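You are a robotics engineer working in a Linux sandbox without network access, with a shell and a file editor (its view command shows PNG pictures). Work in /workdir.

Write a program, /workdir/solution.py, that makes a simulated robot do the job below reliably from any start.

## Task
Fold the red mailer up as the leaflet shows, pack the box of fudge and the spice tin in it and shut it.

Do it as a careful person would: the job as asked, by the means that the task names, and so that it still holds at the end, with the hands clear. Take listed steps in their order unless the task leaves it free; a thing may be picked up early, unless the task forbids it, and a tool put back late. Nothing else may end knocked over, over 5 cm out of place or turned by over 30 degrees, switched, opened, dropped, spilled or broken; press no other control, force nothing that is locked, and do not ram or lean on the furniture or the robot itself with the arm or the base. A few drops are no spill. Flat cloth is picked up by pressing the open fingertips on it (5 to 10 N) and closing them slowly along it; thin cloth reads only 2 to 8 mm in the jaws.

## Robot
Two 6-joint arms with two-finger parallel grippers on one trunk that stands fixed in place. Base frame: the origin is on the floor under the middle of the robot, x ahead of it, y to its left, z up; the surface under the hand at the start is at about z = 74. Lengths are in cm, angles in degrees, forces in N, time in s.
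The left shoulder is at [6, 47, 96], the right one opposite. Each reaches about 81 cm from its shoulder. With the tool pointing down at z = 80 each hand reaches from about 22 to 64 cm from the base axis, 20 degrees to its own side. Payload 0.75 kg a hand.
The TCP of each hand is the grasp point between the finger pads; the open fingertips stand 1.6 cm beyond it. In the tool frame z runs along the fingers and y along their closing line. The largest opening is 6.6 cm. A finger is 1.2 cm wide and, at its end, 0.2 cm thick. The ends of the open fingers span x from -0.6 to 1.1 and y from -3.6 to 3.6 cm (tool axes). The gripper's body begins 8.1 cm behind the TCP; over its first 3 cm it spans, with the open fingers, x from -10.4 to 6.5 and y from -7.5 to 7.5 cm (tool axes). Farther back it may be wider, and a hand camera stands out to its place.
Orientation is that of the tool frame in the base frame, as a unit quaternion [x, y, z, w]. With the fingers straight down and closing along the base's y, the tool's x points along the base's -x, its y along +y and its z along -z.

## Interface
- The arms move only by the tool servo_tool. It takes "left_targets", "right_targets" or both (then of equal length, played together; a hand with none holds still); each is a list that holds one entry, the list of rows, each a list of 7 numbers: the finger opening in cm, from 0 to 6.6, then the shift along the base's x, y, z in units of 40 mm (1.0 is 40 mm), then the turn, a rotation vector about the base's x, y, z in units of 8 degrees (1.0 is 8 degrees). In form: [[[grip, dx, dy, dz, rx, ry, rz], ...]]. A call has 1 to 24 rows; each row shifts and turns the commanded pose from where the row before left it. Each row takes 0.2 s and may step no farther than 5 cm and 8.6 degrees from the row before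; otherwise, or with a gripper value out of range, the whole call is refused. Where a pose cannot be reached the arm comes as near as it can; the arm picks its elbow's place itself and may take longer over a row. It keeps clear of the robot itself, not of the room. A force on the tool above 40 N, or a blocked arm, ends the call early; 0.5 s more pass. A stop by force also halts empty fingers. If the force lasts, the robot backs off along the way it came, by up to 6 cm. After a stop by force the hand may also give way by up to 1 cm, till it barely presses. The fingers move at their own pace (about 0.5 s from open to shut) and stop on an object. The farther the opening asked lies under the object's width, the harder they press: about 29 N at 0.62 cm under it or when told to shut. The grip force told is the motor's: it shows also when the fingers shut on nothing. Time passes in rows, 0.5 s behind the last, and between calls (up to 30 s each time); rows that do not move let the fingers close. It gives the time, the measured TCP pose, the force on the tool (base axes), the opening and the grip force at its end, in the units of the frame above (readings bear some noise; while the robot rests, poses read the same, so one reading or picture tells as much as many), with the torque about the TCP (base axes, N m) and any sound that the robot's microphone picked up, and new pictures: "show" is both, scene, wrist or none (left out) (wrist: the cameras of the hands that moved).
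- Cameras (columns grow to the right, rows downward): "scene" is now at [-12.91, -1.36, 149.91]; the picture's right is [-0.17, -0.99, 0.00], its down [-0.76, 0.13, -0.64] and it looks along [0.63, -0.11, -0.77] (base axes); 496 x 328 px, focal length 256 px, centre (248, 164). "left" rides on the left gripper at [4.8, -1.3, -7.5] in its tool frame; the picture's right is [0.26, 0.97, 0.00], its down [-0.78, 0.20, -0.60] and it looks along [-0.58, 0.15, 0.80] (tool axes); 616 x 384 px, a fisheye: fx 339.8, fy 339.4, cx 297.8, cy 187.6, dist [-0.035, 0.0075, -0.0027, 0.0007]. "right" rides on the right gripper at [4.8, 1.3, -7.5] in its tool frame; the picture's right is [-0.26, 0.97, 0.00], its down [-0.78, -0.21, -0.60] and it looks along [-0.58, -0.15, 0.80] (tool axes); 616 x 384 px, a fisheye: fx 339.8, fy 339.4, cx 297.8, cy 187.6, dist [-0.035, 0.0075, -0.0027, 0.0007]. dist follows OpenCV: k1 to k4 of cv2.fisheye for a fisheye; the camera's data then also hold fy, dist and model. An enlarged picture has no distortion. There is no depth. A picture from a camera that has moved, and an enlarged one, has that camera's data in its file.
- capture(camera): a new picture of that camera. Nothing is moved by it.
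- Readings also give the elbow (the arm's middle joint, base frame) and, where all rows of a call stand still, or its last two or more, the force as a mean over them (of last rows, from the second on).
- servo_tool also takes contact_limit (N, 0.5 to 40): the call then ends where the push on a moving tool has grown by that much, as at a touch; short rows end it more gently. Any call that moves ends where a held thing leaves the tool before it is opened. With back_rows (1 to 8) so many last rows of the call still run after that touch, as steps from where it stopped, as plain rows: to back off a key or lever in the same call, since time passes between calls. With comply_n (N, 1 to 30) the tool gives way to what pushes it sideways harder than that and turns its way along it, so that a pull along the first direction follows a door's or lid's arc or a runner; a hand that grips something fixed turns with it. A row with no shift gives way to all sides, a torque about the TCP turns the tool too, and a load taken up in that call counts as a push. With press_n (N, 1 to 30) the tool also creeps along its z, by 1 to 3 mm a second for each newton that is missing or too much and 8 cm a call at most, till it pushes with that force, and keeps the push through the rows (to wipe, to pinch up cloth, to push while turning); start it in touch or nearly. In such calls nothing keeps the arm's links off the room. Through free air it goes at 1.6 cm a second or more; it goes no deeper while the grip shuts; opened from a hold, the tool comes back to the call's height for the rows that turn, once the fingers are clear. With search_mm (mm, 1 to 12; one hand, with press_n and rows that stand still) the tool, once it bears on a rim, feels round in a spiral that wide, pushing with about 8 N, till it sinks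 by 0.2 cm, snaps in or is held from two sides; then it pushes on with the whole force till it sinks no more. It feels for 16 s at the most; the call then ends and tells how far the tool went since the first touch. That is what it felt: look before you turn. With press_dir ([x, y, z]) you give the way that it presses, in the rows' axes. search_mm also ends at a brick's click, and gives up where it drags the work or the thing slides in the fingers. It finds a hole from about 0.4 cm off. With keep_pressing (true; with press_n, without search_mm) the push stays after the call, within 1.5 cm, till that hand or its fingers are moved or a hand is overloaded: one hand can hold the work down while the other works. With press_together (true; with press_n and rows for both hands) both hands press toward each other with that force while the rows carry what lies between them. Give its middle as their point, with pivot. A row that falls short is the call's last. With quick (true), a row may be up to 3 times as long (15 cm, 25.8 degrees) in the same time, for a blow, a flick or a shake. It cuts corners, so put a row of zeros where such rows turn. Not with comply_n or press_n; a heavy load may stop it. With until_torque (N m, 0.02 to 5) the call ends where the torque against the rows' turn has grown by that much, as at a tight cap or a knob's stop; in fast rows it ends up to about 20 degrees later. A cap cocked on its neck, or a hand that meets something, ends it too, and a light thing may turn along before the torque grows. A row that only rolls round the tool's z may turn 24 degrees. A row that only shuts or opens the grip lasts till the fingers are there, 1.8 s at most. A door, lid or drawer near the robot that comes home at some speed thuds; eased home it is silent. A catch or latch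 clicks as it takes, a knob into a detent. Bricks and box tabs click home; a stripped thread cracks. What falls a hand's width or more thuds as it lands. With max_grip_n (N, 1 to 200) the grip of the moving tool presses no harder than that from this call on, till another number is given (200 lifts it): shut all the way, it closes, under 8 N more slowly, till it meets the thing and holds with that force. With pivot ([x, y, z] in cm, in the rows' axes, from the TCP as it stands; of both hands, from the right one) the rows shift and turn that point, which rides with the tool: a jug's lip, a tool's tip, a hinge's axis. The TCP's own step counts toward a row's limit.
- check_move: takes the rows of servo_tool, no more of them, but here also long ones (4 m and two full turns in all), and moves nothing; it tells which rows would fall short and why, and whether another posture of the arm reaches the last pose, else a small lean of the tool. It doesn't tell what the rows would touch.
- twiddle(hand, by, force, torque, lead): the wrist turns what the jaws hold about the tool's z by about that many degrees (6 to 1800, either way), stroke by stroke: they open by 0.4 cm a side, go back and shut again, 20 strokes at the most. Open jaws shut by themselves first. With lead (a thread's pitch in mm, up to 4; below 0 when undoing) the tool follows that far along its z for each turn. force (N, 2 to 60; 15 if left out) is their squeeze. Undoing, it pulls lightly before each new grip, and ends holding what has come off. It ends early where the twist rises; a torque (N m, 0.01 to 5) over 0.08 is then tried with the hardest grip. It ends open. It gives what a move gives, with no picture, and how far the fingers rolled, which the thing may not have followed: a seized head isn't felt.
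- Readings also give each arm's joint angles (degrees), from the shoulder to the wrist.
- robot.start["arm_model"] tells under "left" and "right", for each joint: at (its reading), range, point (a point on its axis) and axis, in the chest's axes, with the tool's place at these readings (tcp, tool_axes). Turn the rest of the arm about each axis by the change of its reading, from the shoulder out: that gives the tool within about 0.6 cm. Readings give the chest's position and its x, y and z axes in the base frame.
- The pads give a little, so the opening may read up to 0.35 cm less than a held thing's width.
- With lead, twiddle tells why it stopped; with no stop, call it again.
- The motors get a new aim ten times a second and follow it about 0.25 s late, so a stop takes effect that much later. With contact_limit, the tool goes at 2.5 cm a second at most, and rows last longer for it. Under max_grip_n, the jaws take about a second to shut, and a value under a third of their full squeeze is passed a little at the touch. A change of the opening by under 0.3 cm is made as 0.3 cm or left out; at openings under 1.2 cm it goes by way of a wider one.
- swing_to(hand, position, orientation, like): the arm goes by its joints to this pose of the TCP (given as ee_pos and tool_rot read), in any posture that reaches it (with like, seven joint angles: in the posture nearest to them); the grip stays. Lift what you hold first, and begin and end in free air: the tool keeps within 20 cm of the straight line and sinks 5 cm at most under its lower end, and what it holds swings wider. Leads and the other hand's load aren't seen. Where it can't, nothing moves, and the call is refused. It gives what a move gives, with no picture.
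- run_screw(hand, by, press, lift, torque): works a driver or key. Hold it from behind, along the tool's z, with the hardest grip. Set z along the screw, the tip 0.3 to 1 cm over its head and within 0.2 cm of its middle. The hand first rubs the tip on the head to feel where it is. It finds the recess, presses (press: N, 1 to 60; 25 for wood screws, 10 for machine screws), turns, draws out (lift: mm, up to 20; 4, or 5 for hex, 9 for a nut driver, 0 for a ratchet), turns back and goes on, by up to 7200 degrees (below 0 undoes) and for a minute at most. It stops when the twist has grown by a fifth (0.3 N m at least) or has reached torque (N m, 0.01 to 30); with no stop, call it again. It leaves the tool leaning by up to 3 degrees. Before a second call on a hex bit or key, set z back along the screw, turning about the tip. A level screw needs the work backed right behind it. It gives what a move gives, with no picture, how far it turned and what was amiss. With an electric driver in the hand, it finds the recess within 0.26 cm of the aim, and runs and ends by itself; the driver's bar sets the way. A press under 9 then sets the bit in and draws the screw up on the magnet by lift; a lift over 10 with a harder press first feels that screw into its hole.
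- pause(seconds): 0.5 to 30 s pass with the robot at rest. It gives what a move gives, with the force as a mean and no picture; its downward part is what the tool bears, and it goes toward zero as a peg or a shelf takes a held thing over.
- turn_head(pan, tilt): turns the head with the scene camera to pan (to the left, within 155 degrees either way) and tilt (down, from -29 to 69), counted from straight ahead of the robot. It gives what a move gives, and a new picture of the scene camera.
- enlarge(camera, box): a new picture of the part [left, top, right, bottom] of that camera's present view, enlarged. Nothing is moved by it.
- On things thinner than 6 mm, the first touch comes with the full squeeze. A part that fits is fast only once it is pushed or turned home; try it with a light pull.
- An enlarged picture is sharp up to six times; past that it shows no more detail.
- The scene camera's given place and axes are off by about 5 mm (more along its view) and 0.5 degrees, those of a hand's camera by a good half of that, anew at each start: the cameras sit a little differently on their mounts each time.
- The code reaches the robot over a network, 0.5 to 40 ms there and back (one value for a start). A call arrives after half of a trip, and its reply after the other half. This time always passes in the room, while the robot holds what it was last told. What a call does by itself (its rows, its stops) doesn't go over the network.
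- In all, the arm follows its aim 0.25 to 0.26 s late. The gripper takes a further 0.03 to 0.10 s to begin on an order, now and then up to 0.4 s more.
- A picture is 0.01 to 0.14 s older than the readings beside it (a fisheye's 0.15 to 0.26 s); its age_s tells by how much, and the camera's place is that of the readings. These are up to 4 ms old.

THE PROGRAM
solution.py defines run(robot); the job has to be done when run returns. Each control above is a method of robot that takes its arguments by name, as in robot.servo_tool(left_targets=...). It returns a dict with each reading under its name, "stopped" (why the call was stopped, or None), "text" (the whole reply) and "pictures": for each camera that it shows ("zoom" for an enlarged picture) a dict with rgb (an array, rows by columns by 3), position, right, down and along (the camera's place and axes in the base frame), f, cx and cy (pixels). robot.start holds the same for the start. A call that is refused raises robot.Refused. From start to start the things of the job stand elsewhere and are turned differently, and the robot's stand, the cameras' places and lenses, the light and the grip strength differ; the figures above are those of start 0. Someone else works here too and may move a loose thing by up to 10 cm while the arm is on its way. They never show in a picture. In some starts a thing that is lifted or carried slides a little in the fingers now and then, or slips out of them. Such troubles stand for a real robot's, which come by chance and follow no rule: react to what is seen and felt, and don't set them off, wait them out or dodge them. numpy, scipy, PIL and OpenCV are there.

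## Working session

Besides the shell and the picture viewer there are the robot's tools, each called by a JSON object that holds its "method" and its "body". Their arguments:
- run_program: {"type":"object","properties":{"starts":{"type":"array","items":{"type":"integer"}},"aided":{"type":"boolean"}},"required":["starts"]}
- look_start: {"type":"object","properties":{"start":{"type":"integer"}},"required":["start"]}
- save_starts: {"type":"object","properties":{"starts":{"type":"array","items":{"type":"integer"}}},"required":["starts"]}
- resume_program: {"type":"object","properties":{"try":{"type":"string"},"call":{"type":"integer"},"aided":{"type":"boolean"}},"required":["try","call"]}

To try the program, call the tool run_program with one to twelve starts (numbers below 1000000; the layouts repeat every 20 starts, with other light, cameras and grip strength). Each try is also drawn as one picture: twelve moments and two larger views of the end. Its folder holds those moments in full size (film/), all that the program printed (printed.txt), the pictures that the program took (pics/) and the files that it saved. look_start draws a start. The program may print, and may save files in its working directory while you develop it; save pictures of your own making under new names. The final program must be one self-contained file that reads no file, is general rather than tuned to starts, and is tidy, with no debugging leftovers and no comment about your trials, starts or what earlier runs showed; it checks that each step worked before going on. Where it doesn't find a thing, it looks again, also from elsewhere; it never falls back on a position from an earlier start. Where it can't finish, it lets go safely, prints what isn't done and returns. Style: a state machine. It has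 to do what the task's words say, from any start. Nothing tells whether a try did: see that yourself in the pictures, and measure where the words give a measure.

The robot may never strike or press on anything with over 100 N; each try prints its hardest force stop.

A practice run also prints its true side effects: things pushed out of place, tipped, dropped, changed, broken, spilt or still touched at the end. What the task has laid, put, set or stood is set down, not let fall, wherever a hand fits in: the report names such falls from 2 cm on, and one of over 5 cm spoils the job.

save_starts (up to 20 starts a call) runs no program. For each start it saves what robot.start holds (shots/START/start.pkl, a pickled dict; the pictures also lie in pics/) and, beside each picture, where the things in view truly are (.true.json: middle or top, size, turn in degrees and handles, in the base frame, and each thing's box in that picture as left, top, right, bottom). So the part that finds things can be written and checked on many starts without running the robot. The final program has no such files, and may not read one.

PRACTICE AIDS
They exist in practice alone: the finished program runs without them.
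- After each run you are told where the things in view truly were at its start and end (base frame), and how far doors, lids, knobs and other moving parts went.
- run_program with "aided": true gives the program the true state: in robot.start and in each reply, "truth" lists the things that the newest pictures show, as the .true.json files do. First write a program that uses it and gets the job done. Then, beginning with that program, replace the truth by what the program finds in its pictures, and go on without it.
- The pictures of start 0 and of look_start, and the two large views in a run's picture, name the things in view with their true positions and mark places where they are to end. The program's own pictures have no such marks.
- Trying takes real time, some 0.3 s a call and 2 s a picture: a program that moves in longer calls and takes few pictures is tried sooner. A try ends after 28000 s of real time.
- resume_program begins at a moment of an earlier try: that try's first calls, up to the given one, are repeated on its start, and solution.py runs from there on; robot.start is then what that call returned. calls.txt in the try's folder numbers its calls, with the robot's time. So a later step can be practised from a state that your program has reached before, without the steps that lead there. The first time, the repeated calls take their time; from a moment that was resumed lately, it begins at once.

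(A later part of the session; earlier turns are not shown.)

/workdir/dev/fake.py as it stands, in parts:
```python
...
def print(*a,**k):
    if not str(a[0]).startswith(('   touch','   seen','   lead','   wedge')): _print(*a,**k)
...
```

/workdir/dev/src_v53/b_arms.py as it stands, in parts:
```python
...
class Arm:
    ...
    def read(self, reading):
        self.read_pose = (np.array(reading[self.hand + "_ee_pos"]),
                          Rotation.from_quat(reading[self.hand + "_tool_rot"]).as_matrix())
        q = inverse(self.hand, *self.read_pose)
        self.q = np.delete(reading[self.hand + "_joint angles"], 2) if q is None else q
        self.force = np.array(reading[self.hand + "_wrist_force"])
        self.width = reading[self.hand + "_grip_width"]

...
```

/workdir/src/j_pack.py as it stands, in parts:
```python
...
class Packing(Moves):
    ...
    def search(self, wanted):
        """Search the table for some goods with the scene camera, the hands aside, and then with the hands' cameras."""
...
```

```bash
cd /workdir && cat src/b_arms.py; W=230 dev/l.sh 053_start158 left_side | head -70
```

```text
# --------------------------------------------------------------------------
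# Moving the soft arms precisely
# --------------------------------------------------------------------------
STICTION = np.array([0.15, 0.96, 0.40, 0.22, 0.27, 0.21])
CREEP = np.array([0.1, 0.04, 0.14, 0.25, 0.4, 0.5])
ROW_SHIFT, ROW_TURN = 4.9, 8.4


def sag(hand, q):
    """How far gravity draws each joint from its aim."""
    _, R, axes, points = arm_chain(hand, q)
    lever = np.cross(-UP, axes)
    upper, fore, tool = lever @ (points[2] - points[1]) / 30, lever @ (points[3] - points[2]) / 30, lever @ R[:, 2]
    return np.array([0, 0.67 * upper[1] + 0.98 * fore[1], 0.35 * fore[2], 0.43 * tool[3], 0.47 * tool[4], 0])


class Arm:
    """One arm: what it was told, where it is, and what its readings are off by."""

    body_margin = 1.0

    def __init__(self, hand, reading):
        self.hand = hand
        self.zero, self.base, self.tool, self.mount = np.zeros(6), np.zeros(3), np.zeros(3), np.zeros(6)
        self.lag = np.zeros(6)
        self.sent = (np.array(reading[hand + "_ee_pos"]), Rotation.from_quat(reading[hand + "_tool_rot"]).as_matrix())
        self.time = reading["t"]
        self.read(reading)
        self.grip = min(OPEN, self.width)
        self.goal = self.q.copy()
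        self.learn()

    def read(self, reading):
        self.read_pose = (np.array(reading[self.hand + "_ee_pos"]),
                          Rotation.from_quat(reading[self.hand + "_tool_rot"]).as_matrix())
        q = inverse(self.hand, *self.read_pose)
        self.q = np.delete(reading[self.hand + "_joint angles"], 2) if q is None else q
        self.force = np.array(reading[self.hand + "_wrist_force"])
        self.width = reading[self.hand + "_grip_width"]

    def place(self, q):
        """Where the tool truly is when the joints read q."""
        p, R = forward(self.hand, q + self.zero)
        return p + self.base + R @ self.tool, R

    def joints(self, p, R):
        """What the joints read when the tool truly is at a pose, or None."""
        q = inverse(self.hand, p - self.base - R @ self.tool, R)
        return None if q is None else q - self.zero

    def camera(self, picture, q):
        """A picture of this hand's camera, with the camera's true place."""
        local, (p, R) = shifted(in_axes(picture, *forward(self.hand, q)), self.mount), self.place(q)
        return in_axes(local, -R.T @ p, R.T)

    @property
    def pose(self):
        return *self.place(self.q), self.grip

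    @property
    def tips(self):
        p, R, _ = self.pose
        return p + R @ TIP

    @property
    def target(self):
        """Where the tool was last meant to go."""
        return *self.place(self.goal), self.grip

    def learn(self):
        """With the hand in free air: note the offset between commands and the motors' aim."""
        p, R = forward(self.hand, self.q - self.lag - sag(self.hand, self.q))
        self.offset = (p - self.sent[0], self.sent[1].T @ R)

    def halt(self, grip):
        """After a stop, the motors aim at where the arm stands."""
        self.goal, self.grip = self.q.copy(), grip
        self.lag = np.clip(-sag(self.hand, self.q), -STICTION, STICTION)
        self.learn()

    def rest(self, until):
        """Standing joints creep toward their aim."""
        eased = self.lag * np.exp(-CREEP * max(0.0, until - self.time))
        self.goal = self.goal + eased - self.lag
        self.lag, self.time = eased, until

    def solve(self, p, R):
        q = self.joints(p, R)
        if joint_margin(q) < -2:
            raise Trouble(f"the {self.hand} hand cannot reach {np.round(p, 1)}")
        return q

    def can_reach(self, poses, margin=2.0):
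        """Whether the joints and the robot's own body let the hand get to all these poses."""
        for p, R, opening in poses:
            q = self.joints(p, R)
            if joint_margin(q) < margin or platform_gap((*forward(self.hand, q), opening)) < self.body_margin:
                return False
        return True

    def joint_way(self, pose, start=None, step=4.0, turn=7.0):
        """Poses on the way there by the joints."""
        a, b = self.goal if start is None else self.solve(*start[:2]), self.solve(*pose[:2])
        probe = [self.place(a + (b - a) * k / 8) for k in range(9)]
        n = 8 * max(max(np.linalg.norm(y[0] - x[0]) / step, np.linalg.norm(to_rotvec(y[1] @ x[1].T)) / turn)
                    for x, y in zip(probe, probe[1:]))
        n = max(1, int(np.ceil(max(n, np.abs(b - a).max() / 12))))
        return [(*self.place(a + (b - a) * k / n), pose[2]) for k in range(1, n + 1)]

    def aims(self, poses):
        """Commanded poses that lead the joints by their friction; the first only takes up the slack."""
        joints = [self.solve(*pose[:2]) for pose in poses]
        out = []
        for k, q in enumerate(joints):
            step = q - self.goal
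            self.lag = np.where(np.abs(step) > 0.02, -np.sign(step) * STICTION, self.lag)
            for aim in ([self.goal, q] if k == 0 else [q]):
                p, R = forward(self.hand, aim - self.lag - sag(self.hand, aim))
                out.append((p - self.offset[0], R @ self.offset[1].T))
            self.goal = q
        return out


class Rig:
    """Both arms and the cameras."""

    def __init__(self, robot):
        self.robot = robot
        self.reply, self.time = robot.start, robot.start["t"]
        self.arms = {hand: Arm(hand, robot.start) for hand in HANDS}
        self.clicks, self.pushes = 0, {}

    def __getitem__(self, hand):
        return self.arms[hand]

    def call(self, tool, **arguments):
        try:
            self.reply = getattr(self.robot, tool)(**arguments)
        except self.robot.Refused as refusal:
            for arm in self.arms.values():
                arm.halt(arm.grip)
            raise Trouble(f"the robot refused a call ({refusal})") from refusal
        self.pushes = {hand: push for hand, push in self.pushes.items() if hand + "_targets" not in arguments}
        self.clicks += sum(line.count("click") for line in self.reply["text"].split("\n") if line.startswith("heard"))
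        if "left_ee_pos" in self.reply:
            self.time = self.reply["t"]
            for arm in self.arms.values():
                arm.read(self.reply)
        return self.reply

    def hindrance(self, ways):
        """Why the hands cannot follow some ways, or None."""
        for hand, way in ways.items():
            if min(joint_margin(self[hand].joints(*pose[:2])) for pose in way) < -2:
                return f"a way is out of the {hand} hand's reach"
        limit = min(-0.2, hands_gap(self["left"].pose, self["right"].pose) - 0.2)
        for k in range(max(map(len, ways.values()))):
            if hands_gap(*[ways[hand][min(k, len(ways[hand]) - 1)] if hand in ways else self[hand].pose for hand in HANDS]) < limit:
                return "the hands would meet"
        return None

    def follow(self, ways, free=False, settle=0, carrying=False, **options):
        """Lead the hands through lists of true poses (p, R, opening), one pose a row.

        free says that the hands end in free air. Returns why the motion was stopped, or None.
        """
        count = max(map(len, ways.values()))
        ways = {hand: list(way) + [way[-1]] * (count - len(way) + settle) for hand, way in ways.items()}
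        if self.hindrance(ways):
            raise Trouble(self.hindrance(ways))
        aims, grips, rows, steps = {}, {}, {hand: [] for hand in ways}, []
        for hand, way in ways.items():
            self[hand].rest(self.time)
            aims[hand], grips[hand] = self[hand].aims(way), [self[hand].grip] + [pose[2] for pose in way]
        for k in range(count + settle + 1):
            parts = max(steps_between(self[h].sent, aims[h][k], ROW_SHIFT, ROW_TURN) for h in ways)
            steps += [k] * parts
            for hand in ways:
                arm, (p, R) = self[hand], aims[hand][k]
                row = [grips[hand][k], *((p - arm.sent[0]) / 4 / parts), *(to_rotvec(R @ arm.sent[1].T) / 8 / parts)]
                rows[hand] += [[float(x) for x in row]] * parts
                arm.sent, arm.grip = (p, R), grips[hand][k]
        size, show = int(np.ceil(len(steps) / np.ceil(len(steps) / 24))), options.pop("show", None)
        for first in range(0, len(steps), size):
            batch = {hand + "_targets": [rows[hand][first:first + size]] for hand in ways}
            if show and first + size >= len(steps):
                batch["show"] = show
            reply = self.call("servo_tool", **batch, **options)
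            stopped = reply["stopped"] or ("a move fell short" if "out of reach" in reply["text"] else None)
            if "the robot's body" in reply["text"]:
                for hand in ways:
                    self[hand].body_margin += 0.6
            if stopped:
                row = re.search(r"row (\d+)", stopped)
                done = steps[min(first + (int(row[1]) - 1 if row else 0), len(steps) - 1)]
                for hand in ways:
                    self[hand].halt(grips[hand][done])
                if "held thing" in stopped and not carrying:
                    done = min(max(1, done - 1), count + settle - 1)
                    return self.follow({hand: way[done:] for hand, way in ways.items()}, free, **options) if done else None
                if "contact_limit" not in options:
                    raise Trouble(stopped)
                break
        for hand in ways:
            arm = self[hand]
            arm.time = self.time
            if free or options.get("press_n"):
                arm.goal = arm.q.copy()
                arm.learn()
        return self.reply["stopped"]

    def line(self, hand, *poses, step=1.0, turn=6.0, **options):
        """Straight lines from pose to pose."""
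        return self.follow({hand: through([self[hand].target, *poses], step, turn)}, **options)

    def insist(self, hand, pose, lead):
        """Lead a loaded hand farther until it truly is at a pose; returns by how much its command then leads."""
        for _ in range(3):
            lag = pose[0] - self[hand].pose[0]
            if np.linalg.norm(lag) < 0.15:
                break
            lead = lead + 0.8 * lag
            lead = lead * min(1.0, 1.3 / np.linalg.norm(lead))
            self.follow({hand: [moved(pose, lead)]}, settle=1)
        return lead

    def travel(self, goals, **options):
        """Through free air by the joints."""
        return self.follow({hand: self[hand].joint_way(pose) for hand, pose in goals.items()}, free=True, **options)

    def press(self, hand, force, direction=-UP, rows=6, **options):
        """Creep along a direction until the hand pushes with this force."""
        arm = self[hand]
        self.call("servo_tool", **{hand + "_targets": [[[float(arm.grip)] + [0.0] * 6] * rows]},
                  press_n=force, press_dir=[float(x) for x in direction], **options)
        arm.goal, arm.time = arm.q.copy(), self.time
        arm.learn()
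        if options.get("keep_pressing"):
            self.pushes[hand] = force, direction
        return self.reply["stopped"]

    def renew_pushes(self):
        """An overload of one hand also ends the other hand's lasting push."""
        for hand, (force, direction) in self.pushes.items():
            self.press(hand, 0.6 * force, direction)
            self.press(hand, force, direction, keep_pressing=True)

    def nudge(self, hand, shift):
        """Move a hand's command by a small step, whatever holds the hand back; says whether that went without an overload."""
        arm = self[hand]
        rows = [[float(x) for x in (arm.grip, *(shift / 8), 0, 0, 0)]] * 2
        stopped = self.call("servo_tool", **{hand + "_targets": [rows]})["stopped"]
        arm.sent, arm.goal, arm.time = (arm.sent[0] + shift, arm.sent[1]), arm.q.copy(), self.time
        if stopped:
            arm.halt(arm.grip)
            self.renew_pushes()
        return not stopped
#### MARK left_side t 580.4 call 358 wall 1447 cpu 16 (35.5 6.1 -95.3)
ears pinched t=598.4 | l (43.37 13.92 3.14) F(5 -6 1) g0.18 | r (41.89 -3.26 2.77) F(-1 -1 -0) g0.18 || M=(35.5, 6, 74.2, -95, 0) | back ear L 90.1 | back ear R 89.9
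back wall t=601.9 | l (41.27 14.17 3.63) F(2 -1 2) g0.18 | r (39.74 -3.03 3.41) F(3 2 -2) g0.18 || M=(35.2, 6, 74.2, -96, 0) | back 36.4
   look  35.30 5.96 -95.6 moved -0.16 -0.16 -0.4 n=[232]  ERR 0.10 -0.04 0.4 back 36/36.4
carried t=604.4 | l (40.30 15.32 3.66) F(2 -2 0) g0.18 | r (41.79 -1.96 3.40) F(-2 -4 0) g0.18 || M=(35.7, 6.2, 74.2, -86, 0) | back 35.5 | back ear L 90.9 | back ear R 89.3
   look  35.65 6.16 -85.0 moved -0.35 0.16 -0.0 n=[205]  ERR 0.05 -0.04 -0.0 back 36/34.5 || M=(35.6, 6.2, 74.2, -85, 1) | back 34.5
ears pinched t=615.2 | l (41.19 15.31 4.28) F(6 -4 -0) g0.18 | r (41.98 -1.91 3.40) F(-1 -1 1) g0.18 || M=(35.7, 6.1, 74.2, -85, 1) | back ear L 89.8 | back ear R 90.2
astride t=632.9 | l (41.24 15.42 4.51) F(2 -0 -1) g0.18 | r (37.94 -1.62 0.49) F(-3 -2 20) g3.00 || M=(35.7, 6.2, 74.3, -84, 1) | back ear L 88.6 | outer R 1.3
back wall t=637.6 | l (37.82 15.27 3.45) F(6 1 -1) g0.18 || M=(35.7, 6.2, 74.2, -84, 0) | back 87.0 | back ear L 90.5 | outer R 0.0
   look  35.72 6.17 -84.0 moved 0.08 0.01 1.1 n=[203]  ERR 0.02 -0.03 0.0 back 87/87.1 || M=(35.7, 6.2, 74.1, -84, 0)
back wall t=638.8 | l (37.72 15.31 3.32) F(2 5 6) g0.18 | back 89.3
   look  35.73 6.17 -83.9 moved 0.00 0.00 0.0 n=[203]  ERR 0.03 -0.03 0.1 back 89/89.3
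clamped t=649.8 | l (37.49 15.23 3.18) F(3 3 6) g0.18 | r (38.49 -1.93 0.46) F(-6 -5 21) g0.18 || M=(35.6, 6.1, 74.1, -84, 0) | back 91.9 | back ear L 89.8 | back ear R 91.1
   look l 35.67 6.32 -83.4 moved -0.06 0.15 0.5 n=[175, 40] (-0.03 -0.24 -0.30) ERR 0.07 0.02 -0.4  || M=(35.6, 6.3, 74.2, -83, 0)
slipped t=674.8 | l (33.16 22.89 4.82) F(-4 4 1) g4.62 | r (38.72 -1.84 0.47) F(-2 -3 17) g0.18 || M=(35.6, 6.2, 74.1, -82, 0) | inner L 33.0 | outer L 7.7 | outer R 0.7 | top L 14.1
   look l 35.66 6.11 -82.4 moved -0.01 -0.21 1.0 n=[183, 45] (0.09 -0.09 0.10) ERR 0.06 -0.09 -0.4 inner L 13/12.4 || M=(35.6, 6.2, 74.2, -82, 1) | inner L 12.4 | outer L -1.0 | top L 0.4
   look l 35.66 6.11 -82.4 moved 0.00 0.00 -0.0 n=[180, 43] (0.14 -0.04 -0.38) ERR 0.06 -0.09 -0.4 inner L 13/12.4
lifted t=690.7 | l (32.78 23.18 4.09) F(-1 2 -2) g4.62 || M=(35.6, 6.2, 74.2, -82, 0) | inner L 30.4 | outer L 7.3 | top L 12.0
upright t=697.8 | l (34.67 10.03 11.56) F(-2 5 1) g4.62 || M=(35.6, 6.2, 74.4, -82, 2) | inner L 27.5 | lid -0.8 | outer L 87.9 | outer R 1.7 | top L 10.6 | wing L -3.5
raised t=704.5 | l (34.39 11.64 9.17) F(-3 4 1) g5.96 | r (38.82 -1.75 0.47) F(-1 -1 19) g0.18 || M=(35.7, 6.2, 74.3, -82, 1) | front ear L 89.4 | inner L 16.8 | outer L 89.1 | outer R 0.9 | top L 4.5
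top folded t=714.6 | l (34.78 10.14 7.04) F(0 -0 9) g5.92 || M=(35.7, 6.2, 74.1, -82, 0) | back ear L 93.7 | front ear L 90.5 | inner L 44.9 | lid -1.5 | top L 73.5 | wing L -1.3
side raised t=718.3 | l (33.72 16.88 16.12) F(-0 -2 -2) g5.96 || M=(35.7, 6.2, 74.2, -82, 0) | inner L 23.3 | top L 40.7
down t=731.3 | l (34.45 13.07 1.12) F(-2 8 6) g4.11 || M=(35.7, 6.3, 74.1, -82, 0) | back 91.3 | inner L 81.9 | outer L 90.1 | top L 67.8
rolled t=741.8 | l (34.34 14.42 1.04) F(1 0 -3) g1.04 | r (38.95 -1.76 0.51) F(1 -1 20) g0.18 || M=(35.8, 6.2, 74.4, -82, 2) | back ear L 89.5 | back ear R 92.0 | front ear L 89.5 | inner L 111.0 | outer R 1.8
squeezed t=746.3 | l (34.64 14.36 2.77) F(-1 4 -3) g0.93 || M=(35.9, 6.2, 74.5, -83, 3) | inner L 114.3 | outer R 2.5 | top L 65.6
dragged t=748.4 | l (34.73 14.54 1.58) F(-2 5 12) g0.93 || M=(35.9, 6.2, 74.1, -83, 0) | outer R 0.8
squeezed t=753.3 | l (34.99 14.41 2.77) F(-2 2 1) g0.93 || M=(35.9, 6.2, 74.5, -83, 2) | outer R 2.1
dragged t=755.5 | l (35.13 14.55 1.81) F(-2 4 17) g0.96 || M=(35.9, 6.2, 74.1, -83, 0) | outer R 0.8
squeezed t=760.0 | l (35.34 14.41 3.09) F(-0 1 1) g1.04 || M=(35.9, 6.2, 74.5, -83, 2) | outer R 2.1 | top L 64.8
dragged t=762.5 | l (35.47 14.60 1.75) F(-1 4 15) g1.00 || M=(35.9, 6.2, 74.1, -83, 0) | outer R 0.8 | top L 65.4
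squeezed t=767.5 | l (35.65 14.39 3.74) F(1 -2 0) g1.15 || M=(35.9, 6.2, 74.5, -83, 3) | outer R 2.6 | top L 63.1
foot squeezed t=773.0 | l (34.58 14.52 1.37) F(3 -1 -2) g0.85 || M=(35.9, 6.1, 74.2, -82, 0) | outer R 0.7 | top L 65.4
squeezed t=777.7 | l (34.81 14.23 3.74) F(1 -1 0) g1.04 || M=(35.9, 6.1, 74.7, -82, 4) | inner L 116.5 | outer R 3.6 | top L 63.1
dragged t=781.1 | l (34.85 14.57 1.39) F(2 -1 8) g0.96 || M=(35.9, 6.2, 74.1, -82, 0) | inner L 115.3 | outer R 0.8 | top L 64.5
squeezed t=785.8 | l (35.06 14.43 2.75) F(1 0 1) g0.96 || M=(35.9, 6.2, 74.4, -82, 2) | back 90.6 | inner L 115.9 | outer R 1.7 | top L 63.9
dragged t=788.0 | l (35.19 14.56 1.81) F(-2 6 18) g0.96 || M=(35.9, 6.2, 74.1, -82, 0) | inner L 115.3 | outer R 0.8 | top L 64.5
squeezed t=793.1 | l (35.38 14.36 4.10) F(-1 -1 -0) g1.07 || M=(35.9, 6.2, 74.5, -83, 2) | inner L 117.3 | outer R 2.2 | top L 61.1
dragged t=796.8 | l (35.55 14.58 1.81) F(2 1 15) g1.11 || M=(35.9, 6.2, 74.1, -83, 0) | inner L 113.1 | outer R 0.8 | top L 65.6
squeezed t=802.1 | l (35.67 14.43 4.41) F(0 -2 0) g1.11 || M=(35.9, 6.2, 74.4, -83, 2) | inner L 117.0 | outer R 1.8 | top L 60.4
dragged t=805.4 | l (36.01 14.59 2.29) F(-2 4 22) g1.29 || M=(35.9, 6.2, 74.1, -83, 0) | inner L 110.9 | outer R 0.8 | top L 65.6
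squeezed t=810.8 | l (36.23 14.47 4.48) F(1 -1 -5) g1.22 || M=(36, 6.2, 74.4, -83, 2) | inner L 115.8 | outer R 1.9 | top L 58.9
foot squeezed t=816.5 | l (34.39 14.50 1.08) F(4 -4 -1) g0.85 || M=(35.9, 6.2, 74.2, -82, 0) | inner L 114.8 | outer R 0.7 | top L 65.1
Trouble at 'fold the back wall and the left wall': the tabs of the left wall did not click.
   at left_side > seat_wall
trouble t=816.5
   look  35.56 5.34 -83.5 moved -0.11 -0.78 -1.0 n=[236]  ERR 0.06 -0.06 -0.5 front 94/?, back ear L 73/89.1, front ear L 93/88.9, outer L 49/51.2, top L 58/40.9, inner L 46/70.3 || M=(35.5, 5.4, 74.1, -83, 0) | back ear R 90.8 | 
#### MARK left_side t 837.7 call 496 wall 2213 cpu 19 (35.6 5.3 -83.5)
   look  35.51 5.37 -83.5 moved -0.05 0.03 -0.0 n=[313]  ERR 0.01 -0.03 -0.5 back 45/?
ears pinched t=851.6 | l (39.88 14.49 4.21) F(4 -4 0) g0.18 | r (30.87 -21.75 19.91) F(1 1 -1) g1.78 || M=(35.5, 5.7, 74.3, -84, 1) | back 45.1 | lid 0.3
astride t=870.6 | l (40.02 14.63 4.44) F(2 -1 -1) g0.18 | r (37.99 -2.33 0.48) F(-4 -2 18) g3.03 || M=(35.7, 5.8, 74.3, -83, 1) | back 44.4 | outer R 0.8
back wall t=874.6 | l (38.82 15.59 4.04) F(12 8 7) g0.30 | r (37.91 -2.02 0.52) F(-4 1 20) g3.00 || M=(34.1, 5.7, 74.1, -75, 0) | back 29.8 | back ear L 91.8 | inner L 86.5 | outer L 49.4 | outer R -0.0 | top L 33.9
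   look  34.13 5.81 -74.7 moved -1.38 0.44 8.8 n=[176]  ERR 0.03 0.11 0.3 back 89/29.8
clamped t=885.9 | l (37.47 14.52 3.98) F(1 6 6) g0.22 | r (38.51 -2.31 1.00) F(-5 -10 21) g0.22 || M=(31.7, 5.1, 74.2, -80, 1) | back ear R 89.0 | front ear L 87.4 | inner L 80.6 | outer L 48.5 | top L 39.7
   poor fit [55, 3] (0.05)
   look l 32.17 5.48 -75.2 moved -1.96 -0.33 -0.5 n=[117, 3] (-0.00 0.01 0.03) ERR 0.87 0.48 -0.2 inner L 49/70.4 || M=(31.3, 5, 75, -75, 9) | back 38.1 | inner L 70.4 | outer L 47.4 | outer R 1.8 | top L 41.0
   poor fit [46, 1] (0.09)
   look l 32.10 4.08 -72.6 moved -0.07 -1.40 2.6 n=[56, 2] (0.03 0.01 -0.01) ERR 1.00 -0.12 -0.6 inner L 31/67.4 || M=(31.1, 4.2, 75.2, -72, 7) | back 35.2 | back ear L 94.1 | back ear R 94.6 | front ear L 164.8 | inner L 67.4 | o
lifted t=901.6 | l (27.89 16.04 6.79) F(-2 1 2) g4.62 | r (38.93 -1.94 1.00) F(2 -5 20) g0.18 || M=(31.3, 4.5, 74.8, -73, 7) | back 36.9 | back ear R 90.5 | front ear L 92.8 | outer L 82.0 | outer R 1.8
upright t=909.0 | l (30.17 7.77 11.36) F(-2 3 0) g4.62 || M=(31.4, 4.7, 74.8, -74, 7) | outer L 52.8
raised t=915.7 | l (29.55 9.36 9.12) F(-1 3 0) g5.92 | back ear R 89.7
top folded t=925.8 | l (30.00 7.61 7.11) F(-0 -4 12) g5.81 || M=(31.4, 4.8, 74.1, -74, 0) | back 29.7 | front ear L 108.6 | inner L 82.7 | outer L 58.6 | outer R 0.8 | top L 35.8
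side raised t=929.5 | l (28.04 14.39 15.89) F(-1 -0 -2) g5.92 | r (38.91 -1.83 0.96) F(2 -2 20) g0.18 || M=(31.4, 4.8, 74.8, -74, 7) | back 36.4 | front ear L 92.8 | inner L 70.3 | lid -0.4 | top L 38.2
      >> stopped in row 13 (left hand): the force on the tool passed its limit at 43 N (the readings are from after the stop); the commanded pose is now the measured one
Trouble at 'fold the back wall and the left wall': stopped in row 13 (left hand): the force on the tool passed its limit at 43 N (the readings are from after the stop); the commanded pose is now the measured one.
   at left_side > roll_side > line > follow
trouble t=941.0 | l (30.28 9.79 6.69) F(-1 1 7) g4.00 || M=(31.5, 4.9, 74.2, -75, 0) | back 29.9 | back ear R 89.1 | front 92.1 | front ear L 161.8 | inner L 62.5 | outer L 70.2 | top L 52.8
   poor fit [55] (0.34)
   look  31.92 5.19 -76.4 moved -0.18 1.10 -3.8 n=[55] mis=0.34  ERR -0.48 -0.41 -0.4 front 94/85, back ear L 75/94.1, front ear L 93/?, outer L 89/52.5, top L 47/40.8, inner L 19/68.3 || M=(32.4, 5.6, 77.6, -76, 39) | back 39.0 |
#### MARK left_side t 960.5 call 562 wall 2521 cpu 23 (31.9 5.2 -76.4)
   poor fit [59] (0.31)
```

```bash
cd /workdir && cat dev/aid2.py; cat dev/e0.py dev/e2.py; cat dev/seats.py
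```

```text
_report=report
def report(r,tag=''):
    T=truth(r)
    for n in ('box of fudge','spice tin'):
        if n in T:
            M=(*T[n]['centre'],T[n].get('yaw'),T[n].get('tilt'))
            if SEEN.get(n)!=M: tag+=f' || {n[-3:]}={M}'; SEEN[n]=M
    _report(r,tag)
def _note(self,tag):
    o=say(self.rig,tag)
    if tag in globals().get('PICTURES',()) or globals().get('PICTURES')=='all': self.eyes.zoom(self.mailer.at(0,4,3),17)
    report(self.rig.reply,o)
_look=Moves.look
def _look2(self,*hands,**k):
    old=self.mailer
    try: _look(self,*hands,**k)
    finally:
        m=self.mailer; sh,cnt,mis=getattr(self.eyes,'last',([],[],0)); T=truth(self.rig.reply); M=T.get('red mailer')
        o=f"   look {''.join(h[0] for h in hands)} {m.x:.2f} {m.y:.2f} {m.yaw:.1f} moved {m.x-old.x:.2f} {m.y-old.y:.2f} {m.yaw-old.yaw:.1f} n={cnt} mis={mis:.2f} "+' '.join(f1(s[:3],2) for s in sh[1:])
        if M: o+=f" ERR {m.x-M['centre'][0]:.2f} {m.y-M['centre'][1]:.2f} {wrap(m.yaw-M['yaw']):.1f}"
        o+=' '+', '.join(f"{n} {m.angles[n]:.0f}/{T.get(n,{}).get('now','?')}" for n in k.get('loose') or {})
        report(self.rig.reply,o)
Moves.note=_note; Moves.look=_look2
CALLS=[0]
class _P(pickle.Pickler):
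    def persistent_id(self,o):
        if o is FUDGE: return 'FUDGE'
        if o is TIN: return 'TIN'
        if o is ROBOT: return 'ROBOT'
        if isinstance(o,type) and globals().get(o.__name__) is o: return o.__name__
class _U(pickle.Unpickler):
    def persistent_load(self,pid): return globals()[pid]
def mark(J,tag):
    rig=J.rig; rig.call('pause',seconds=0.5); t=rig.reply['t']; m=J.mailer
    print('#### MARK',tag,'t',t,'call',CALLS[0],'wall',round(time.time()-T0),'cpu',round(time.process_time()),m and f1([m.x,m.y,m.yaw]),flush=True); rig.reply=None
    with open(f'/workdir/dev/state/{NUM}_{t:.1f}.pkl','wb') as f: _P(f).dump((J,tag,CALLS[0]))
import time, glob, functools
T0=time.time()
def _marked(f):
    @functools.wraps(f)
    def g(self):
        if self.room and not globals().pop('RESUMED',0): mark(self,f.__name__)
        return f(self)
    return g
STATES=[n for n,f in vars(Job).items() if callable(f) and f.__doc__ and f.__doc__[0].islower()]
for _n in STATES: setattr(Job,_n,_marked(getattr(Job,_n)))
def run(robot):
    global ROBOT,RESUMED
    ROBOT=robot; t=robot.start['t']
    if t==0: J=Job(Rig(robot))
    else:
        f=min(glob.glob(f'/workdir/dev/state/{NUM}_*.pkl'),key=lambda f: abs(float(f.split('_')[-1][:-4])-t)); print('resuming',f,t)
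        J,tag,CALLS[0]=_U(open(f,'rb')).load(); J.rig.reply=robot.start; RESUMED=1
        for a in J.rig.arms.values(): a.read(robot.start)
        if 'on_resume' in globals(): on_resume(J)
        first=J.survey
        def again():
            del J.survey
            return getattr(J,tag)
        J.survey=again
    J.run(); print('END t',J.rig.time,'calls',CALLS[0],'wall',round(time.time()-T0))
_call=Rig.call
def _logged(self,tool,**a):
    r=_call(self,tool,**a); CALLS[0]+=1
    odd=[l for l in r.get('text','').split('\n') if l.strip() and not any(l.startswith(k) for k in ('t:','left_','right_','chest','head','left joints','right joints','picture','stops so far')) and 'it has an f, cx' not in l and l.strip()!='taken']
    if odd or globals().get('VERBOSE'):
        hs=[h for h in HANDS if h+'_targets' in a]
        print(f"   [{tool} t={r.get('t')} rows={len(a[hs[0]+'_targets'][0]) if hs else 0}]",*[f"{h[0]} tips={self[h].tips} F={self[h].force} g={self[h].width}" for h in hs],*['\n      >> '+l[:400] for l in odd])
    return r
Rig.call=_logged
_survey=Job.survey
@functools.wraps(_survey)
def _survey2(self):
    n=_survey(self); m=self.mailer
    report(self.rig.reply,f'surveyed {f1([m.x,m.y,m.yaw],2)} '+' '.join(f1([*i.p[:2],i.yaw]) for i in self.items.values()))
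    print('   places',{k:f1([p.x,p.y,p.yaw],0)+f'{self.plan.ease(k,p):.1f}' for k,p in self.plan.places.items()})
    print('   zero',*[f1(self.rig[h].zero)+f1(self.rig[h].base) for h in HANDS])
    return n
Job.survey=_survey2
_recover=Job.recover
def _recover2(self):
    import traceback,sys
    print('   at',' > '.join(f'{f.name}' for f in traceback.extract_tb(sys.exc_info()[2])[1:] if f.name not in('g','_look2')))
    self.note('trouble')
    if globals().get('STOP'): raise SystemExit
    _recover(self)
Job.recover=_recover2
WALL=9000; ATTEMPTS=4
WALL=9000; ATTEMPTS=3
PICTURES=('wall top held','on tin')
def on_resume(J):
    J.plan.places['lid']=J.plan.best_place('lid',J.plan.places['pack right'])
import sys,re,glob,numpy as np
for d in sorted(sum((glob.glob(f'/workdir/runs/{a}*') for a in sys.argv[1:]),[])):
    try: L=open(d+'/log.txt').read().split('\n')
    except OSError: continue
    o={'L':'','R':''}; st={}; P={}; s='L'
    for l in L:
        if 'MARK right_side' in l: s='R'
        for k,v in re.findall(r'\| ([a-z]+(?: ear)?(?: [LR])?) (-?[\d.]+)(?= |$)',l): st[k]=float(v)
        for h,p,F,g in re.findall(r'\| ([lr]) \(([^)]*)\) e\([^)]*\) F\(([^)]*)\) g([\d.]+)',l): P[h]=(np.array(p.split(),float),F,g)
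        m=re.search(r'M=\(([^)]*)\)',l)
        if m: M=np.array(m.group(1).split(','),float)
        if l.startswith(('rolled ','squeezed','dragged','foot sq')):
            h=s.lower(); a=np.radians(M[3]); p=P[h][0]-[M[0],M[1],0]; u=p[0]*np.cos(a)+p[1]*np.sin(a); v=-p[0]*np.sin(a)+p[1]*np.cos(a)
            t,i,ou=st['top '+s],st['inner '+s],st['outer '+s]
            if l[0]=='r': o[s]+=f" [fr{st['front']:.0f} bk{st['back']:.0f} u{abs(u):.1f} v{v:.1f} z{p[2]:.1f}]"
            o[s]+=f" {l[0]}:{t:.0f}/{t+i+ou-270:.1f}"+(f"({P[h][2][1:]})" if l[0] in 'rs' else f"F{P[h][1].split()[2]}")
    for s in 'LR':
        if o[s]: print(d.split('start')[-1],s,o[s][:190])
```

```bash
cd /workdir && cat > dev/tops.py <<'E'
import sys,re,glob,numpy as np
for d in sorted(sum((glob.glob(f'/workdir/runs/{a}*') for a in sys.argv[1:]),[])):
    try: L=open(d+'/log.txt').read().split('\n')
    except OSError: continue
    o={'L':'','R':''}; st={}; P={}; s='L'; sh=''
    for l in L:
        if 'MARK right_side' in l: s='R'
        for k,v in re.findall(r'\| ([a-z]+(?: ear)?(?: [LR])?) (-?[\d.]+)(?= |$)',l): st[k]=float(v)
        for h,p,e,F,g in re.findall(r'\| ([lr]) \(([^)]*)\) e\(([^)]*)\) F\(([^)]*)\) g([\d.]+)',l): P[h]=(np.array(p.split(),float),F,g,np.array(e.split(),float))
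        m=re.search(r'M=\(([^)]*)\)',l)
        if m: M=np.array(m.group(1).split(','),float)
        m=re.match(r'   look [lr] .*n=\[.*?\] (?:mis=\S+ )?\(([^)]*)\)',l)
        if m: sh=m.group(1)
        if l.startswith(('raised ','top folded','side raised')) and len(o[s])<150:
            h=s.lower(); a=np.radians(M[3]); p=P[h][0]-[M[0],M[1],0]; u=p[0]*np.cos(a)+p[1]*np.sin(a); v=-p[0]*np.sin(a)+p[1]*np.cos(a)
            t,i,ou=st['top '+s],st['inner '+s],st['outer '+s]
            if l[0]=='s': o[s]+=f" set {t:.0f}/{i:.0f} sh({sh})"
            else: o[s]+=f" [u{abs(u):.2f} z{p[2]:.2f} Fz{P[h][1].split()[2]} e{P[h][3][2]:.1f} {ou:.0f}/{t:.0f}/{i:.0f}]"
    for s in 'LR':
        if o[s]: print(d.split('start')[-1],s,o[s][:190])
E
python3 dev/tops.py 053 052; grep -n "def say" -A14 dev/aid.py
```

```text
121 L  [u5.47 z9.08 Fz2 e-0.1 90/6/21] [u3.70 z6.80 Fz5 e0.4 90/97/38] set 55/19 sh(0.04 -0.04 0.07)
121 R  [u5.75 z9.19 Fz2 e-0.0 90/9/22] [u4.33 z6.86 Fz5 e0.5 89/98/33] set 57/17 sh(0.01 0.03 0.16)
122 L  [u4.96 z9.26 Fz1 e0.1 90/3/21] [u3.58 z6.81 Fz5 e0.4 88/82/32] set 45/19 sh(0.18 0.08 -0.87)
122 R  [u5.77 z9.34 Fz2 e0.1 90/6/20] [u4.40 z6.94 Fz5 e0.5 87/91/33] set 52/17 sh(-0.07 -0.05 0.17)
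123 L  [u5.30 z9.14 Fz2 e-0.1 90/4/22] [u3.75 z6.88 Fz5 e0.5 88/92/46] set 52/25 sh(-0.04 -0.06 0.08)
123 R  [u6.23 z8.96 Fz3 e-0.2 90/9/23] [u4.25 z6.95 Fz2 e0.5 88/93/42] set 53/23 sh(0.07 -0.22 0.56)
125 L  [u5.55 z9.24 Fz2 e0.0 90/4/20] [u3.95 z6.94 Fz6 e0.5 89/95/41] set 54/21 sh(-0.05 -0.16 0.25)
125 R  [u5.71 z9.24 Fz2 e0.0 90/6/20] [u4.16 z6.95 Fz6 e0.5 88/98/34] set 57/17 sh(-0.02 -0.07 0.16)
126 L  [u5.72 z9.22 Fz1 e0.0 90/7/17] [u4.19 z6.80 Fz6 e0.4 88/98/29] set 56/14 sh(-0.01 0.01 0.07)
126 R  [u5.73 z9.02 Fz1 e-0.2 90/6/17] [u3.97 z6.79 Fz5 e0.4 88/98/34] set 57/16 sh(0.02 -0.04 0.24)
127 L  [u5.11 z9.12 Fz2 e-0.1 90/8/18] [u3.42 z6.81 Fz7 e0.4 90/98/31] set 56/15 sh(-0.00 -0.03 0.27)
127 R  [u6.06 z9.21 Fz2 e0.0 90/6/23] [u4.40 z6.77 Fz5 e0.4 88/91/41] set 52/20 sh(-0.09 -0.19 0.48)
129 L  [u5.72 z9.12 Fz2 e-0.1 90/6/19] [u4.23 z6.89 Fz7 e0.5 89/98/32] set 56/17 sh(-0.01 0.03 0.13)
129 R  [u5.61 z9.40 Fz1 e0.2 90/2/16] [u4.16 z7.13 Fz8 e0.7 90/100/27] set 57/14 sh(-0.02 0.01 0.09)
131 L  [u5.40 z9.31 Fz1 e0.1 90/2/16] [u3.80 z7.14 Fz8 e0.7 90/100/33] set 58/15 sh(0.03 -0.01 0.15)
131 R  [u5.71 z9.01 Fz3 e-0.2 90/6/17] [u3.90 z6.75 Fz8 e0.3 89/98/42] set 57/21 sh(-0.05 0.05 0.28)
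134 L  [u5.48 z9.00 Fz3 e-0.2 90/11/17] [u3.66 z6.68 Fz5 e0.3 88/91/43] set 52/23 sh(0.07 -0.09 0.37)
134 R  [u5.94 z8.97 Fz3 e-0.2 90/9/13] [u3.98 z6.88 Fz6 e0.5 90/99/34] set 57/16 sh(-0.02 0.03 -0.04)
135 L  [u5.72 z9.12 Fz4 e-0.1 90/5/17] [u3.85 z6.85 Fz9 e0.4 89/98/43] set 56/23 sh(-0.08 0.02 0.26)
135 R  [u6.20 z9.22 Fz2 e0.0 90/8/22] [u4.25 z7.15 Fz2 e0.7 87/90/37] set 51/19 sh(0.06 -0.20 0.48)
141 L  [u5.20 z9.17 Fz3 e-0.0 90/8/20] [u3.52 z6.74 Fz6 e0.3 88/91/46] set 52/24 sh(-0.07 -0.01 0.16)
141 R  [u6.15 z9.39 Fz1 e0.2 89/2/16] [u4.60 z7.06 Fz8 e0.7 89/99/35] set 57/17 sh(0.00 -0.02 0.12)
145 L  [u5.62 z9.13 Fz2 e-0.1 90/10/21] [u3.99 z6.86 Fz6 e0.5 90/99/37] set 57/18 sh(-0.01 0.10 0.26)
145 R  [u5.69 z9.14 Fz1 e-0.1 90/6/20] [u4.08 z6.87 Fz4 e0.5 88/98/31] set 56/18 sh(-0.04 -0.06 0.39)
140 L  [u5.10 z9.20 Fz2 e-0.0 90/8/19] [u3.65 z6.93 Fz4 e0.5 88/91/44] set 51/23 sh(-0.03 -0.10 0.11)
140 R  [u6.16 z9.10 Fz2 e-0.1 90/6/15] [u4.39 z7.11 Fz7 e0.7 90/99/33] set 58/16 sh(0.00 -0.03 0.22)
144 L  [u5.94 z9.19 Fz2 e-0.0 90/4/20] [u4.22 z6.89 Fz5 e0.5 90/98/36] set 56/18 sh(0.12 -0.01 0.16)
144 R  [u5.33 z9.22 Fz1 e0.0 90/4/15] [u3.96 z6.85 Fz6 e0.4 88/98/24] set 56/14 sh(0.04 0.09 -0.21)
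148 L  [u5.89 z9.24 Fz3 e0.0 90/8/18] [u4.15 z7.02 Fz6 e0.6 89/98/30] set 56/15 sh(-0.12 0.25 0.28)
148 R  [u5.64 z9.20 Fz2 e-0.0 90/8/17] [u3.99 z6.96 Fz6 e0.5 90/99/30] set 57/14 sh(-0.01 0.00 0.25)
149 L  [u5.90 z9.05 Fz2 e-0.2 90/8/19] [u4.00 z6.78 Fz3 e0.4 89/97/38] set 56/19 sh(-0.06 -0.06 0.32)
149 R  [u5.66 z9.30 Fz1 e0.1 90/5/18] [u4.09 z7.08 Fz6 e0.7 88/91/33] set 52/16 sh(0.07 0.20 0.23)
150 L  [u5.31 z9.10 Fz2 e-0.1 90/7/18] [u3.54 z6.80 Fz6 e0.4 90/98/35] set 56/17 sh(0.05 -0.12 0.23)
150 R  [u6.06 z9.41 Fz0 e0.2 90/3/22] [u4.59 z7.24 Fz2 e0.8 88/97/31] set 56/20 sh(0.05 0.04 0.33)
152 L  [u5.42 z9.36 Fz1 e0.1 88/2/17] [u3.90 z6.86 Fz6 e0.5 88/96/26] set 55/16 sh(0.03 -0.22 -0.16)
152 R  [u5.70 z9.17 Fz1 e-0.0 90/7/16] [u4.09 z6.97 Fz4 e0.6 88/98/27] set 56/14 sh(0.02 0.03 0.12)
153 L  [u6.12 z9.26 Fz1 e0.1 90/7/17] [u4.50 z7.00 Fz5 e0.6 88/93/41] set 52/21 sh(-0.00 -0.06 0.28)
153 R  [u5.42 z9.12 Fz2 e-0.1 90/8/18] [u3.63 z6.81 Fz4 e0.4 88/98/35] set 57/17 sh(0.01 -0.05 0.43)
154 L  [u5.60 z9.12 Fz1 e-0.1 88/3/23] [u3.99 z6.74 Fz6 e0.3 88/98/37] set 56/21 sh(-0.03 -0.16 0.04)
154 R  [u5.99 z9.02 Fz3 e-0.2 90/9/18] [u4.17 z6.73 Fz5 e0.3 89/98/37] set 57/18 sh(-0.02 -0.10 0.28)
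157 L  [u6.00 z9.20 Fz2 e-0.0 90/6/16] [u4.27 z6.96 Fz7 e0.5 90/99/31] set 57/14 sh(0.02 -0.01 0.18)
157 R  [u5.59 z8.91 Fz3 e-0.3 90/7/14] [u3.65 z6.74 Fz5 e0.3 89/98/41] set 57/21 sh(-0.05 -0.10 0.36)
158 L  [u5.57 z9.17 Fz1 e-0.0 89/4/17] [u4.03 z7.04 Fz9 e0.6 89/74/45] set 41/23 sh(0.14 -0.04 -0.38) [u4.99 z9.12 Fz0 e-0.1 53/39/67] [u3.09 z7.11 Fz12 e0.7 59/36/83]
22:def say(rig,tag='',hands=HANDS):
23-    o=f"{tag} t={rig.time}"
24-    for h in hands:
25-        a=rig[h]; p=a.tips
26-        if np.linalg.norm(p-SEEN.get(h,0))>0.12 or abs(a.width-SEEN.get(h+'g',0))>0.15:
27-            o+=f" | {h[0]} {f1(p-[0,0,TABLE],2)} e{f1(a.pose[0]-a.target[0],2)} F{f1(a.force,0)} g{a.width:.2f}"; SEEN[h]=p; SEEN[h+'g']=a.width
28-    return o
```

```bash
cd /workdir && cat > dev/tops2.py <<'E'
import sys,re,glob,numpy as np
for d in sorted(sum((glob.glob(f'/workdir/runs/{a}*') for a in sys.argv[1:]),[])):
    try: L=open(d+'/log.txt').read().split('\n')
    except OSError: continue
    on=0; st={}; o=''
    for l in L:
        for k,v in re.findall(r'\| ([a-z]+(?: ear)?(?: [LR])?) (-?[\d.]+)(?= |$)',l): st[k]=float(v)
        if 'MARK left_side' in l: s='L'
        if 'MARK right_side' in l: s='R'
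        if l.startswith('clamped'): on=1; o=''; tot=0
        if not on: continue
        m=re.match(r'   look [lr] .*n=\[(.*?)\] (?:mis=\S+ )?\(([^)]*)\)',l)
        if m: z=float(m.group(2).split()[2]); tot+=z; o+=f" {z:+.2f}[{m.group(1).split(',')[-1].strip()}]"
        if l.startswith('top folded'): o+=f" = {tot:+.2f} top {st['top '+s]:.0f}"
        if l.startswith('   touch'): o+=' touch '+l.split()[-1]
        if l.startswith('rolled'): print(d.split('start')[-1],s,o); on=0
E
python3 dev/tops2.py 053 052; cat src/e_eyes.py
```

```text
121 L  -0.37[49] +0.08[46] +0.07[49] = -0.22 top 97 touch (-0.45)
121 R  +0.05[39] +0.16[45] = +0.21 top 98 touch (-0.65)
122 L  -0.03[58] +0.12[49] -0.87[47] = -0.78 top 82 touch (-0.41)
122 R  -0.11[38] +0.17[44] = +0.06 top 91 touch (-0.63)
123 L  -0.21[46] +0.08[43] = -0.13 top 92 touch (-0.32)
123 R  +0.01[35] +0.56[41] = +0.57 top 93 touch (-0.74)
125 L  -0.33[52] +0.25[50] = -0.08 top 95 touch (-0.01)
125 R  +0.19[37] +0.16[39] = +0.35 top 98 touch (-0.25)
126 L  -0.22[61] +0.07[53] = -0.15 top 98 touch (-0.39)
126 R  +0.11[39] +0.24[43] = +0.35 top 98 touch (-0.13)
127 L  -0.23[45] +0.27[46] = +0.04 top 98 touch (-0.61)
127 R  -0.28[41] +0.48[47] = +0.20 top 91 touch (-0.50)
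129 L  -0.30[45] +0.13[46] = -0.17 top 98 touch (-0.34)
129 R  +0.01[46] +0.09[43] = +0.10 top 100 touch (-0.91)
131 L  -0.12[45] +0.15[34] = +0.03 top 100 touch (0.01)
131 R  +0.23[28] +0.28[36] = +0.51 top 98 touch (-0.48)
134 L  -0.36[41] +0.37[43] = +0.01 top 91 touch (-0.08)
134 R  +0.17[41] +0.31[40] -0.04[36] = +0.44 top 99 touch (-0.20)
135 L  -0.15[46] +0.26[47] = +0.11 top 98 touch (-0.34)
135 R  +0.09[42] +0.48[50] = +0.57 top 90 touch (-0.28)
141 L  -0.11[52] +0.16[49] = +0.05 top 91 touch (-0.26)
141 R  +0.06[39] +0.12[43] = +0.18 top 99 touch (-0.21)
145 L  -0.27[51] +0.26[48] = -0.01 top 99 touch (-0.45)
145 R  -0.17[41] +0.39[47] = +0.22 top 98 touch (-0.86)
140 L  -0.22[26] +0.11[31] = -0.11 top 91 touch (-0.48)
140 R  +0.19[40] +0.22[38] = +0.41 top 99 touch (-0.48)
144 L  -0.34[49] +0.16[51] = -0.18 top 98 touch (-0.37)
144 R  -0.28[39] +0.18[42] -0.21[45] = -0.31 top 98 touch (-0.30)
148 L  -0.23[42] +0.28[38] = +0.05 top 98 touch (-0.33)
148 R  -0.04[37] +0.25[39] = +0.21 top 99 touch (-0.66)
149 L  -0.37[45] +0.32[46] = -0.05 top 97 touch (-0.20)
149 R  -0.01[41] +0.23[43] = +0.22 top 91 touch (-0.44)
150 L  -0.11[53] +0.23[48] = +0.12 top 98 touch (-0.19)
150 R  +0.11[43] -0.19[47] +0.33[46] = +0.25 top 97 touch (-0.20)
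152 L  -0.41[42] -0.35[34] -0.16[33] = -0.92 top 96 touch (-0.64)
152 R  +0.11[38] +0.12[40] = +0.23 top 98 touch (-0.05)
153 L  -0.34[58] +0.28[42] = -0.06 top 93 touch (-0.61)
153 R  +0.02[45] +0.43[48] = +0.45 top 98 touch (-0.75)
154 L  -0.44[37] +0.04[34] = -0.40 top 98 touch (-0.05)
154 R  +0.16[45] +0.28[42] = +0.44 top 98 touch (-0.50)
157 L  -0.10[51] +0.18[47] = +0.08 top 99 touch (-0.36)
157 R  +0.11[44] +0.36[48] = +0.47 top 98 touch (-0.39)
158 L  -0.30[40] +0.10[45] -0.38[43] = -0.58 top 74 touch (-0.24)


Fit = namedtuple("Fit", "mailer shifts counts mismatch")


class Eyes:
    """The cameras, with their errors taken out."""

    def __init__(self, rig):
        self.rig = rig
        self.head = None
        self.shift = np.zeros(6)
        self.gains = dict.fromkeys(("scene", *HANDS), 1.0)

    def turn_head(self, pan, tilt):
        self.head, self.shift = smoothed(self.rig.call("turn_head", pan=pan, tilt=tilt)["pictures"]["scene"]), np.zeros(6)
        return self.head

    def scene(self):
        return shifted(smoothed(self.rig.call("capture", camera="scene")["pictures"]["scene"], self.gains["scene"]), self.shift)

    def zoom(self, centre, radius):
        """An enlarged picture round a point."""
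        camera, (rows, columns) = shifted(self.head, self.shift), self.head["rgb"].shape[:2]
        x, y = project(camera, centre)
        r = camera["f"] * radius / ((centre - camera["position"]) @ camera["along"])
        box = [max(0, x - 1.5 * r), max(0, y - r), min(columns, x + 1.5 * r), min(rows, y + r)]
        picture = self.rig.call("enlarge", camera="scene", box=[int(round(b)) for b in box])["pictures"]["zoom"]
        return shifted(smoothed(picture, self.gains["scene"]), self.shift)

    def overview(self):
        return self.zoom(np.array([38.0, 0.0, TABLE]), 42)

    def hand(self, hand):
        picture = smoothed(self.rig.call("capture", camera=hand)["pictures"][hand], self.gains[hand])
        return self.rig[hand].camera(picture, self.rig[hand].q)

    def calibrate(self, blank, aside):
        """Look at the flat blank from several sides with both hands, which end at the poses `aside`; returns where it lies."""
        rig, centre = self.rig, blank.at(0, 2)
        self.shift, self.gains, views = np.zeros(6), dict.fromkeys(self.gains, 1.0), []
        for roll, inward, ahead, height in ((0, 0, 0, 90), (55, 0, 10, 86), (55, 25, -10, 88), (-35, 10, -15, 85), (-35, -15, 15, 89)):
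            goals = {}
            for hand in HANDS:
                s = -MIRROR[hand]
                R = rot_x(-s * inward) @ rot_y(ahead) @ rot_z(-s * roll) @ tool_frame(-UP, [0, 1, 0])
                p = np.array([max(centre[0] - 1 - 3 * (roll < 0), PLATFORM_EDGE + 8), centre[1] + s * (16 if roll > 0 else 12), height])
                for _ in range(30):
                    if rig[hand].can_reach([(p, R, OPEN)], 6):
                        break
                    p = p + unit((np.array([36, 26 * s, height]) - p))
                goals[hand] = (p, R, OPEN)
            rig.travel(goals, settle=2, show="wrist")
            views += [(hand, rig[hand].q.copy(), smoothed(rig.reply["pictures"][hand])) for hand in HANDS]
        rig.travel(aside)
        views.append(("scene", None, self.zoom(blank.at(0, 7), 24)))
        for name in self.gains:
            gains = [table_gains(picture, blank) for own, _, picture in views if own == name]
            self.gains[name] = np.median([g for g in gains if g is not None] or [np.ones(3)], 0)
        blank, self.shift, good = calibrate(rig, [(name, q, smoothed(picture, self.gains[name])) for name, q, picture in views], blank)
        print("   calibration", good)  # dev
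        if min(good["left"], good["right"]) < 3 or not good["scene"]:
            raise Trouble("could not calibrate the cameras on the blank")
        return blank

    def fit_mailer(self, mailer, views, slack, loose):
        """Fit the mailer to a new enlarged picture and some hands' views; returns what `track` does, and the mismatch."""
        cameras = [self.zoom(mailer.at(0, 5, 2), 20), *views]
        for name, doubt in loose.items():
            if doubt > 6:
                mailer = scan(mailer, cameras, name, 2.5 * doubt)
        doubts = [[0.03] * 6] + [[0.2] * 3 + [0.15] * 3] * len(views)
        mailer, shifts, counts = track(mailer, cameras, doubts, slack, {name: min(doubt, 6) for name, doubt in loose.items()})
        return Fit(mailer, shifts, counts, mismatch(mailer, cameras[0]))

    def follow_mailer(self, mailer, hands, slack, loose):
        """Where the mailer is now; each hand that looks also corrects its own place."""
        views = [self.hand(hand) for hand in hands]
        fit = self.fit_mailer(mailer, views, slack, loose)
        if fit.counts[0] < 95 or fit.mismatch > 0.12:
            print("   poor fit", fit.counts, f1(fit.mismatch, 2))  # dev
            found = find_mailer(self.scene(), mailer, 42)
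            if found:
                fit = max(fit, self.fit_mailer(found, views, 1.5, loose), key=lambda fit: fit.counts[0])
        self.last = fit[1:]  # dev
        if fit.counts[0] < 55:
            raise Trouble("lost sight of the mailer")
        for hand, view, shift, count in zip(hands, views, fit.shifts[1:], fit.counts[1:]):
            arm = self.rig[hand]
            if count >= 25:
                arm.base = arm.base + shift[:3] + np.cross(np.radians(shift[3:]), arm.tips - view["position"])
        return fit.mailer
```

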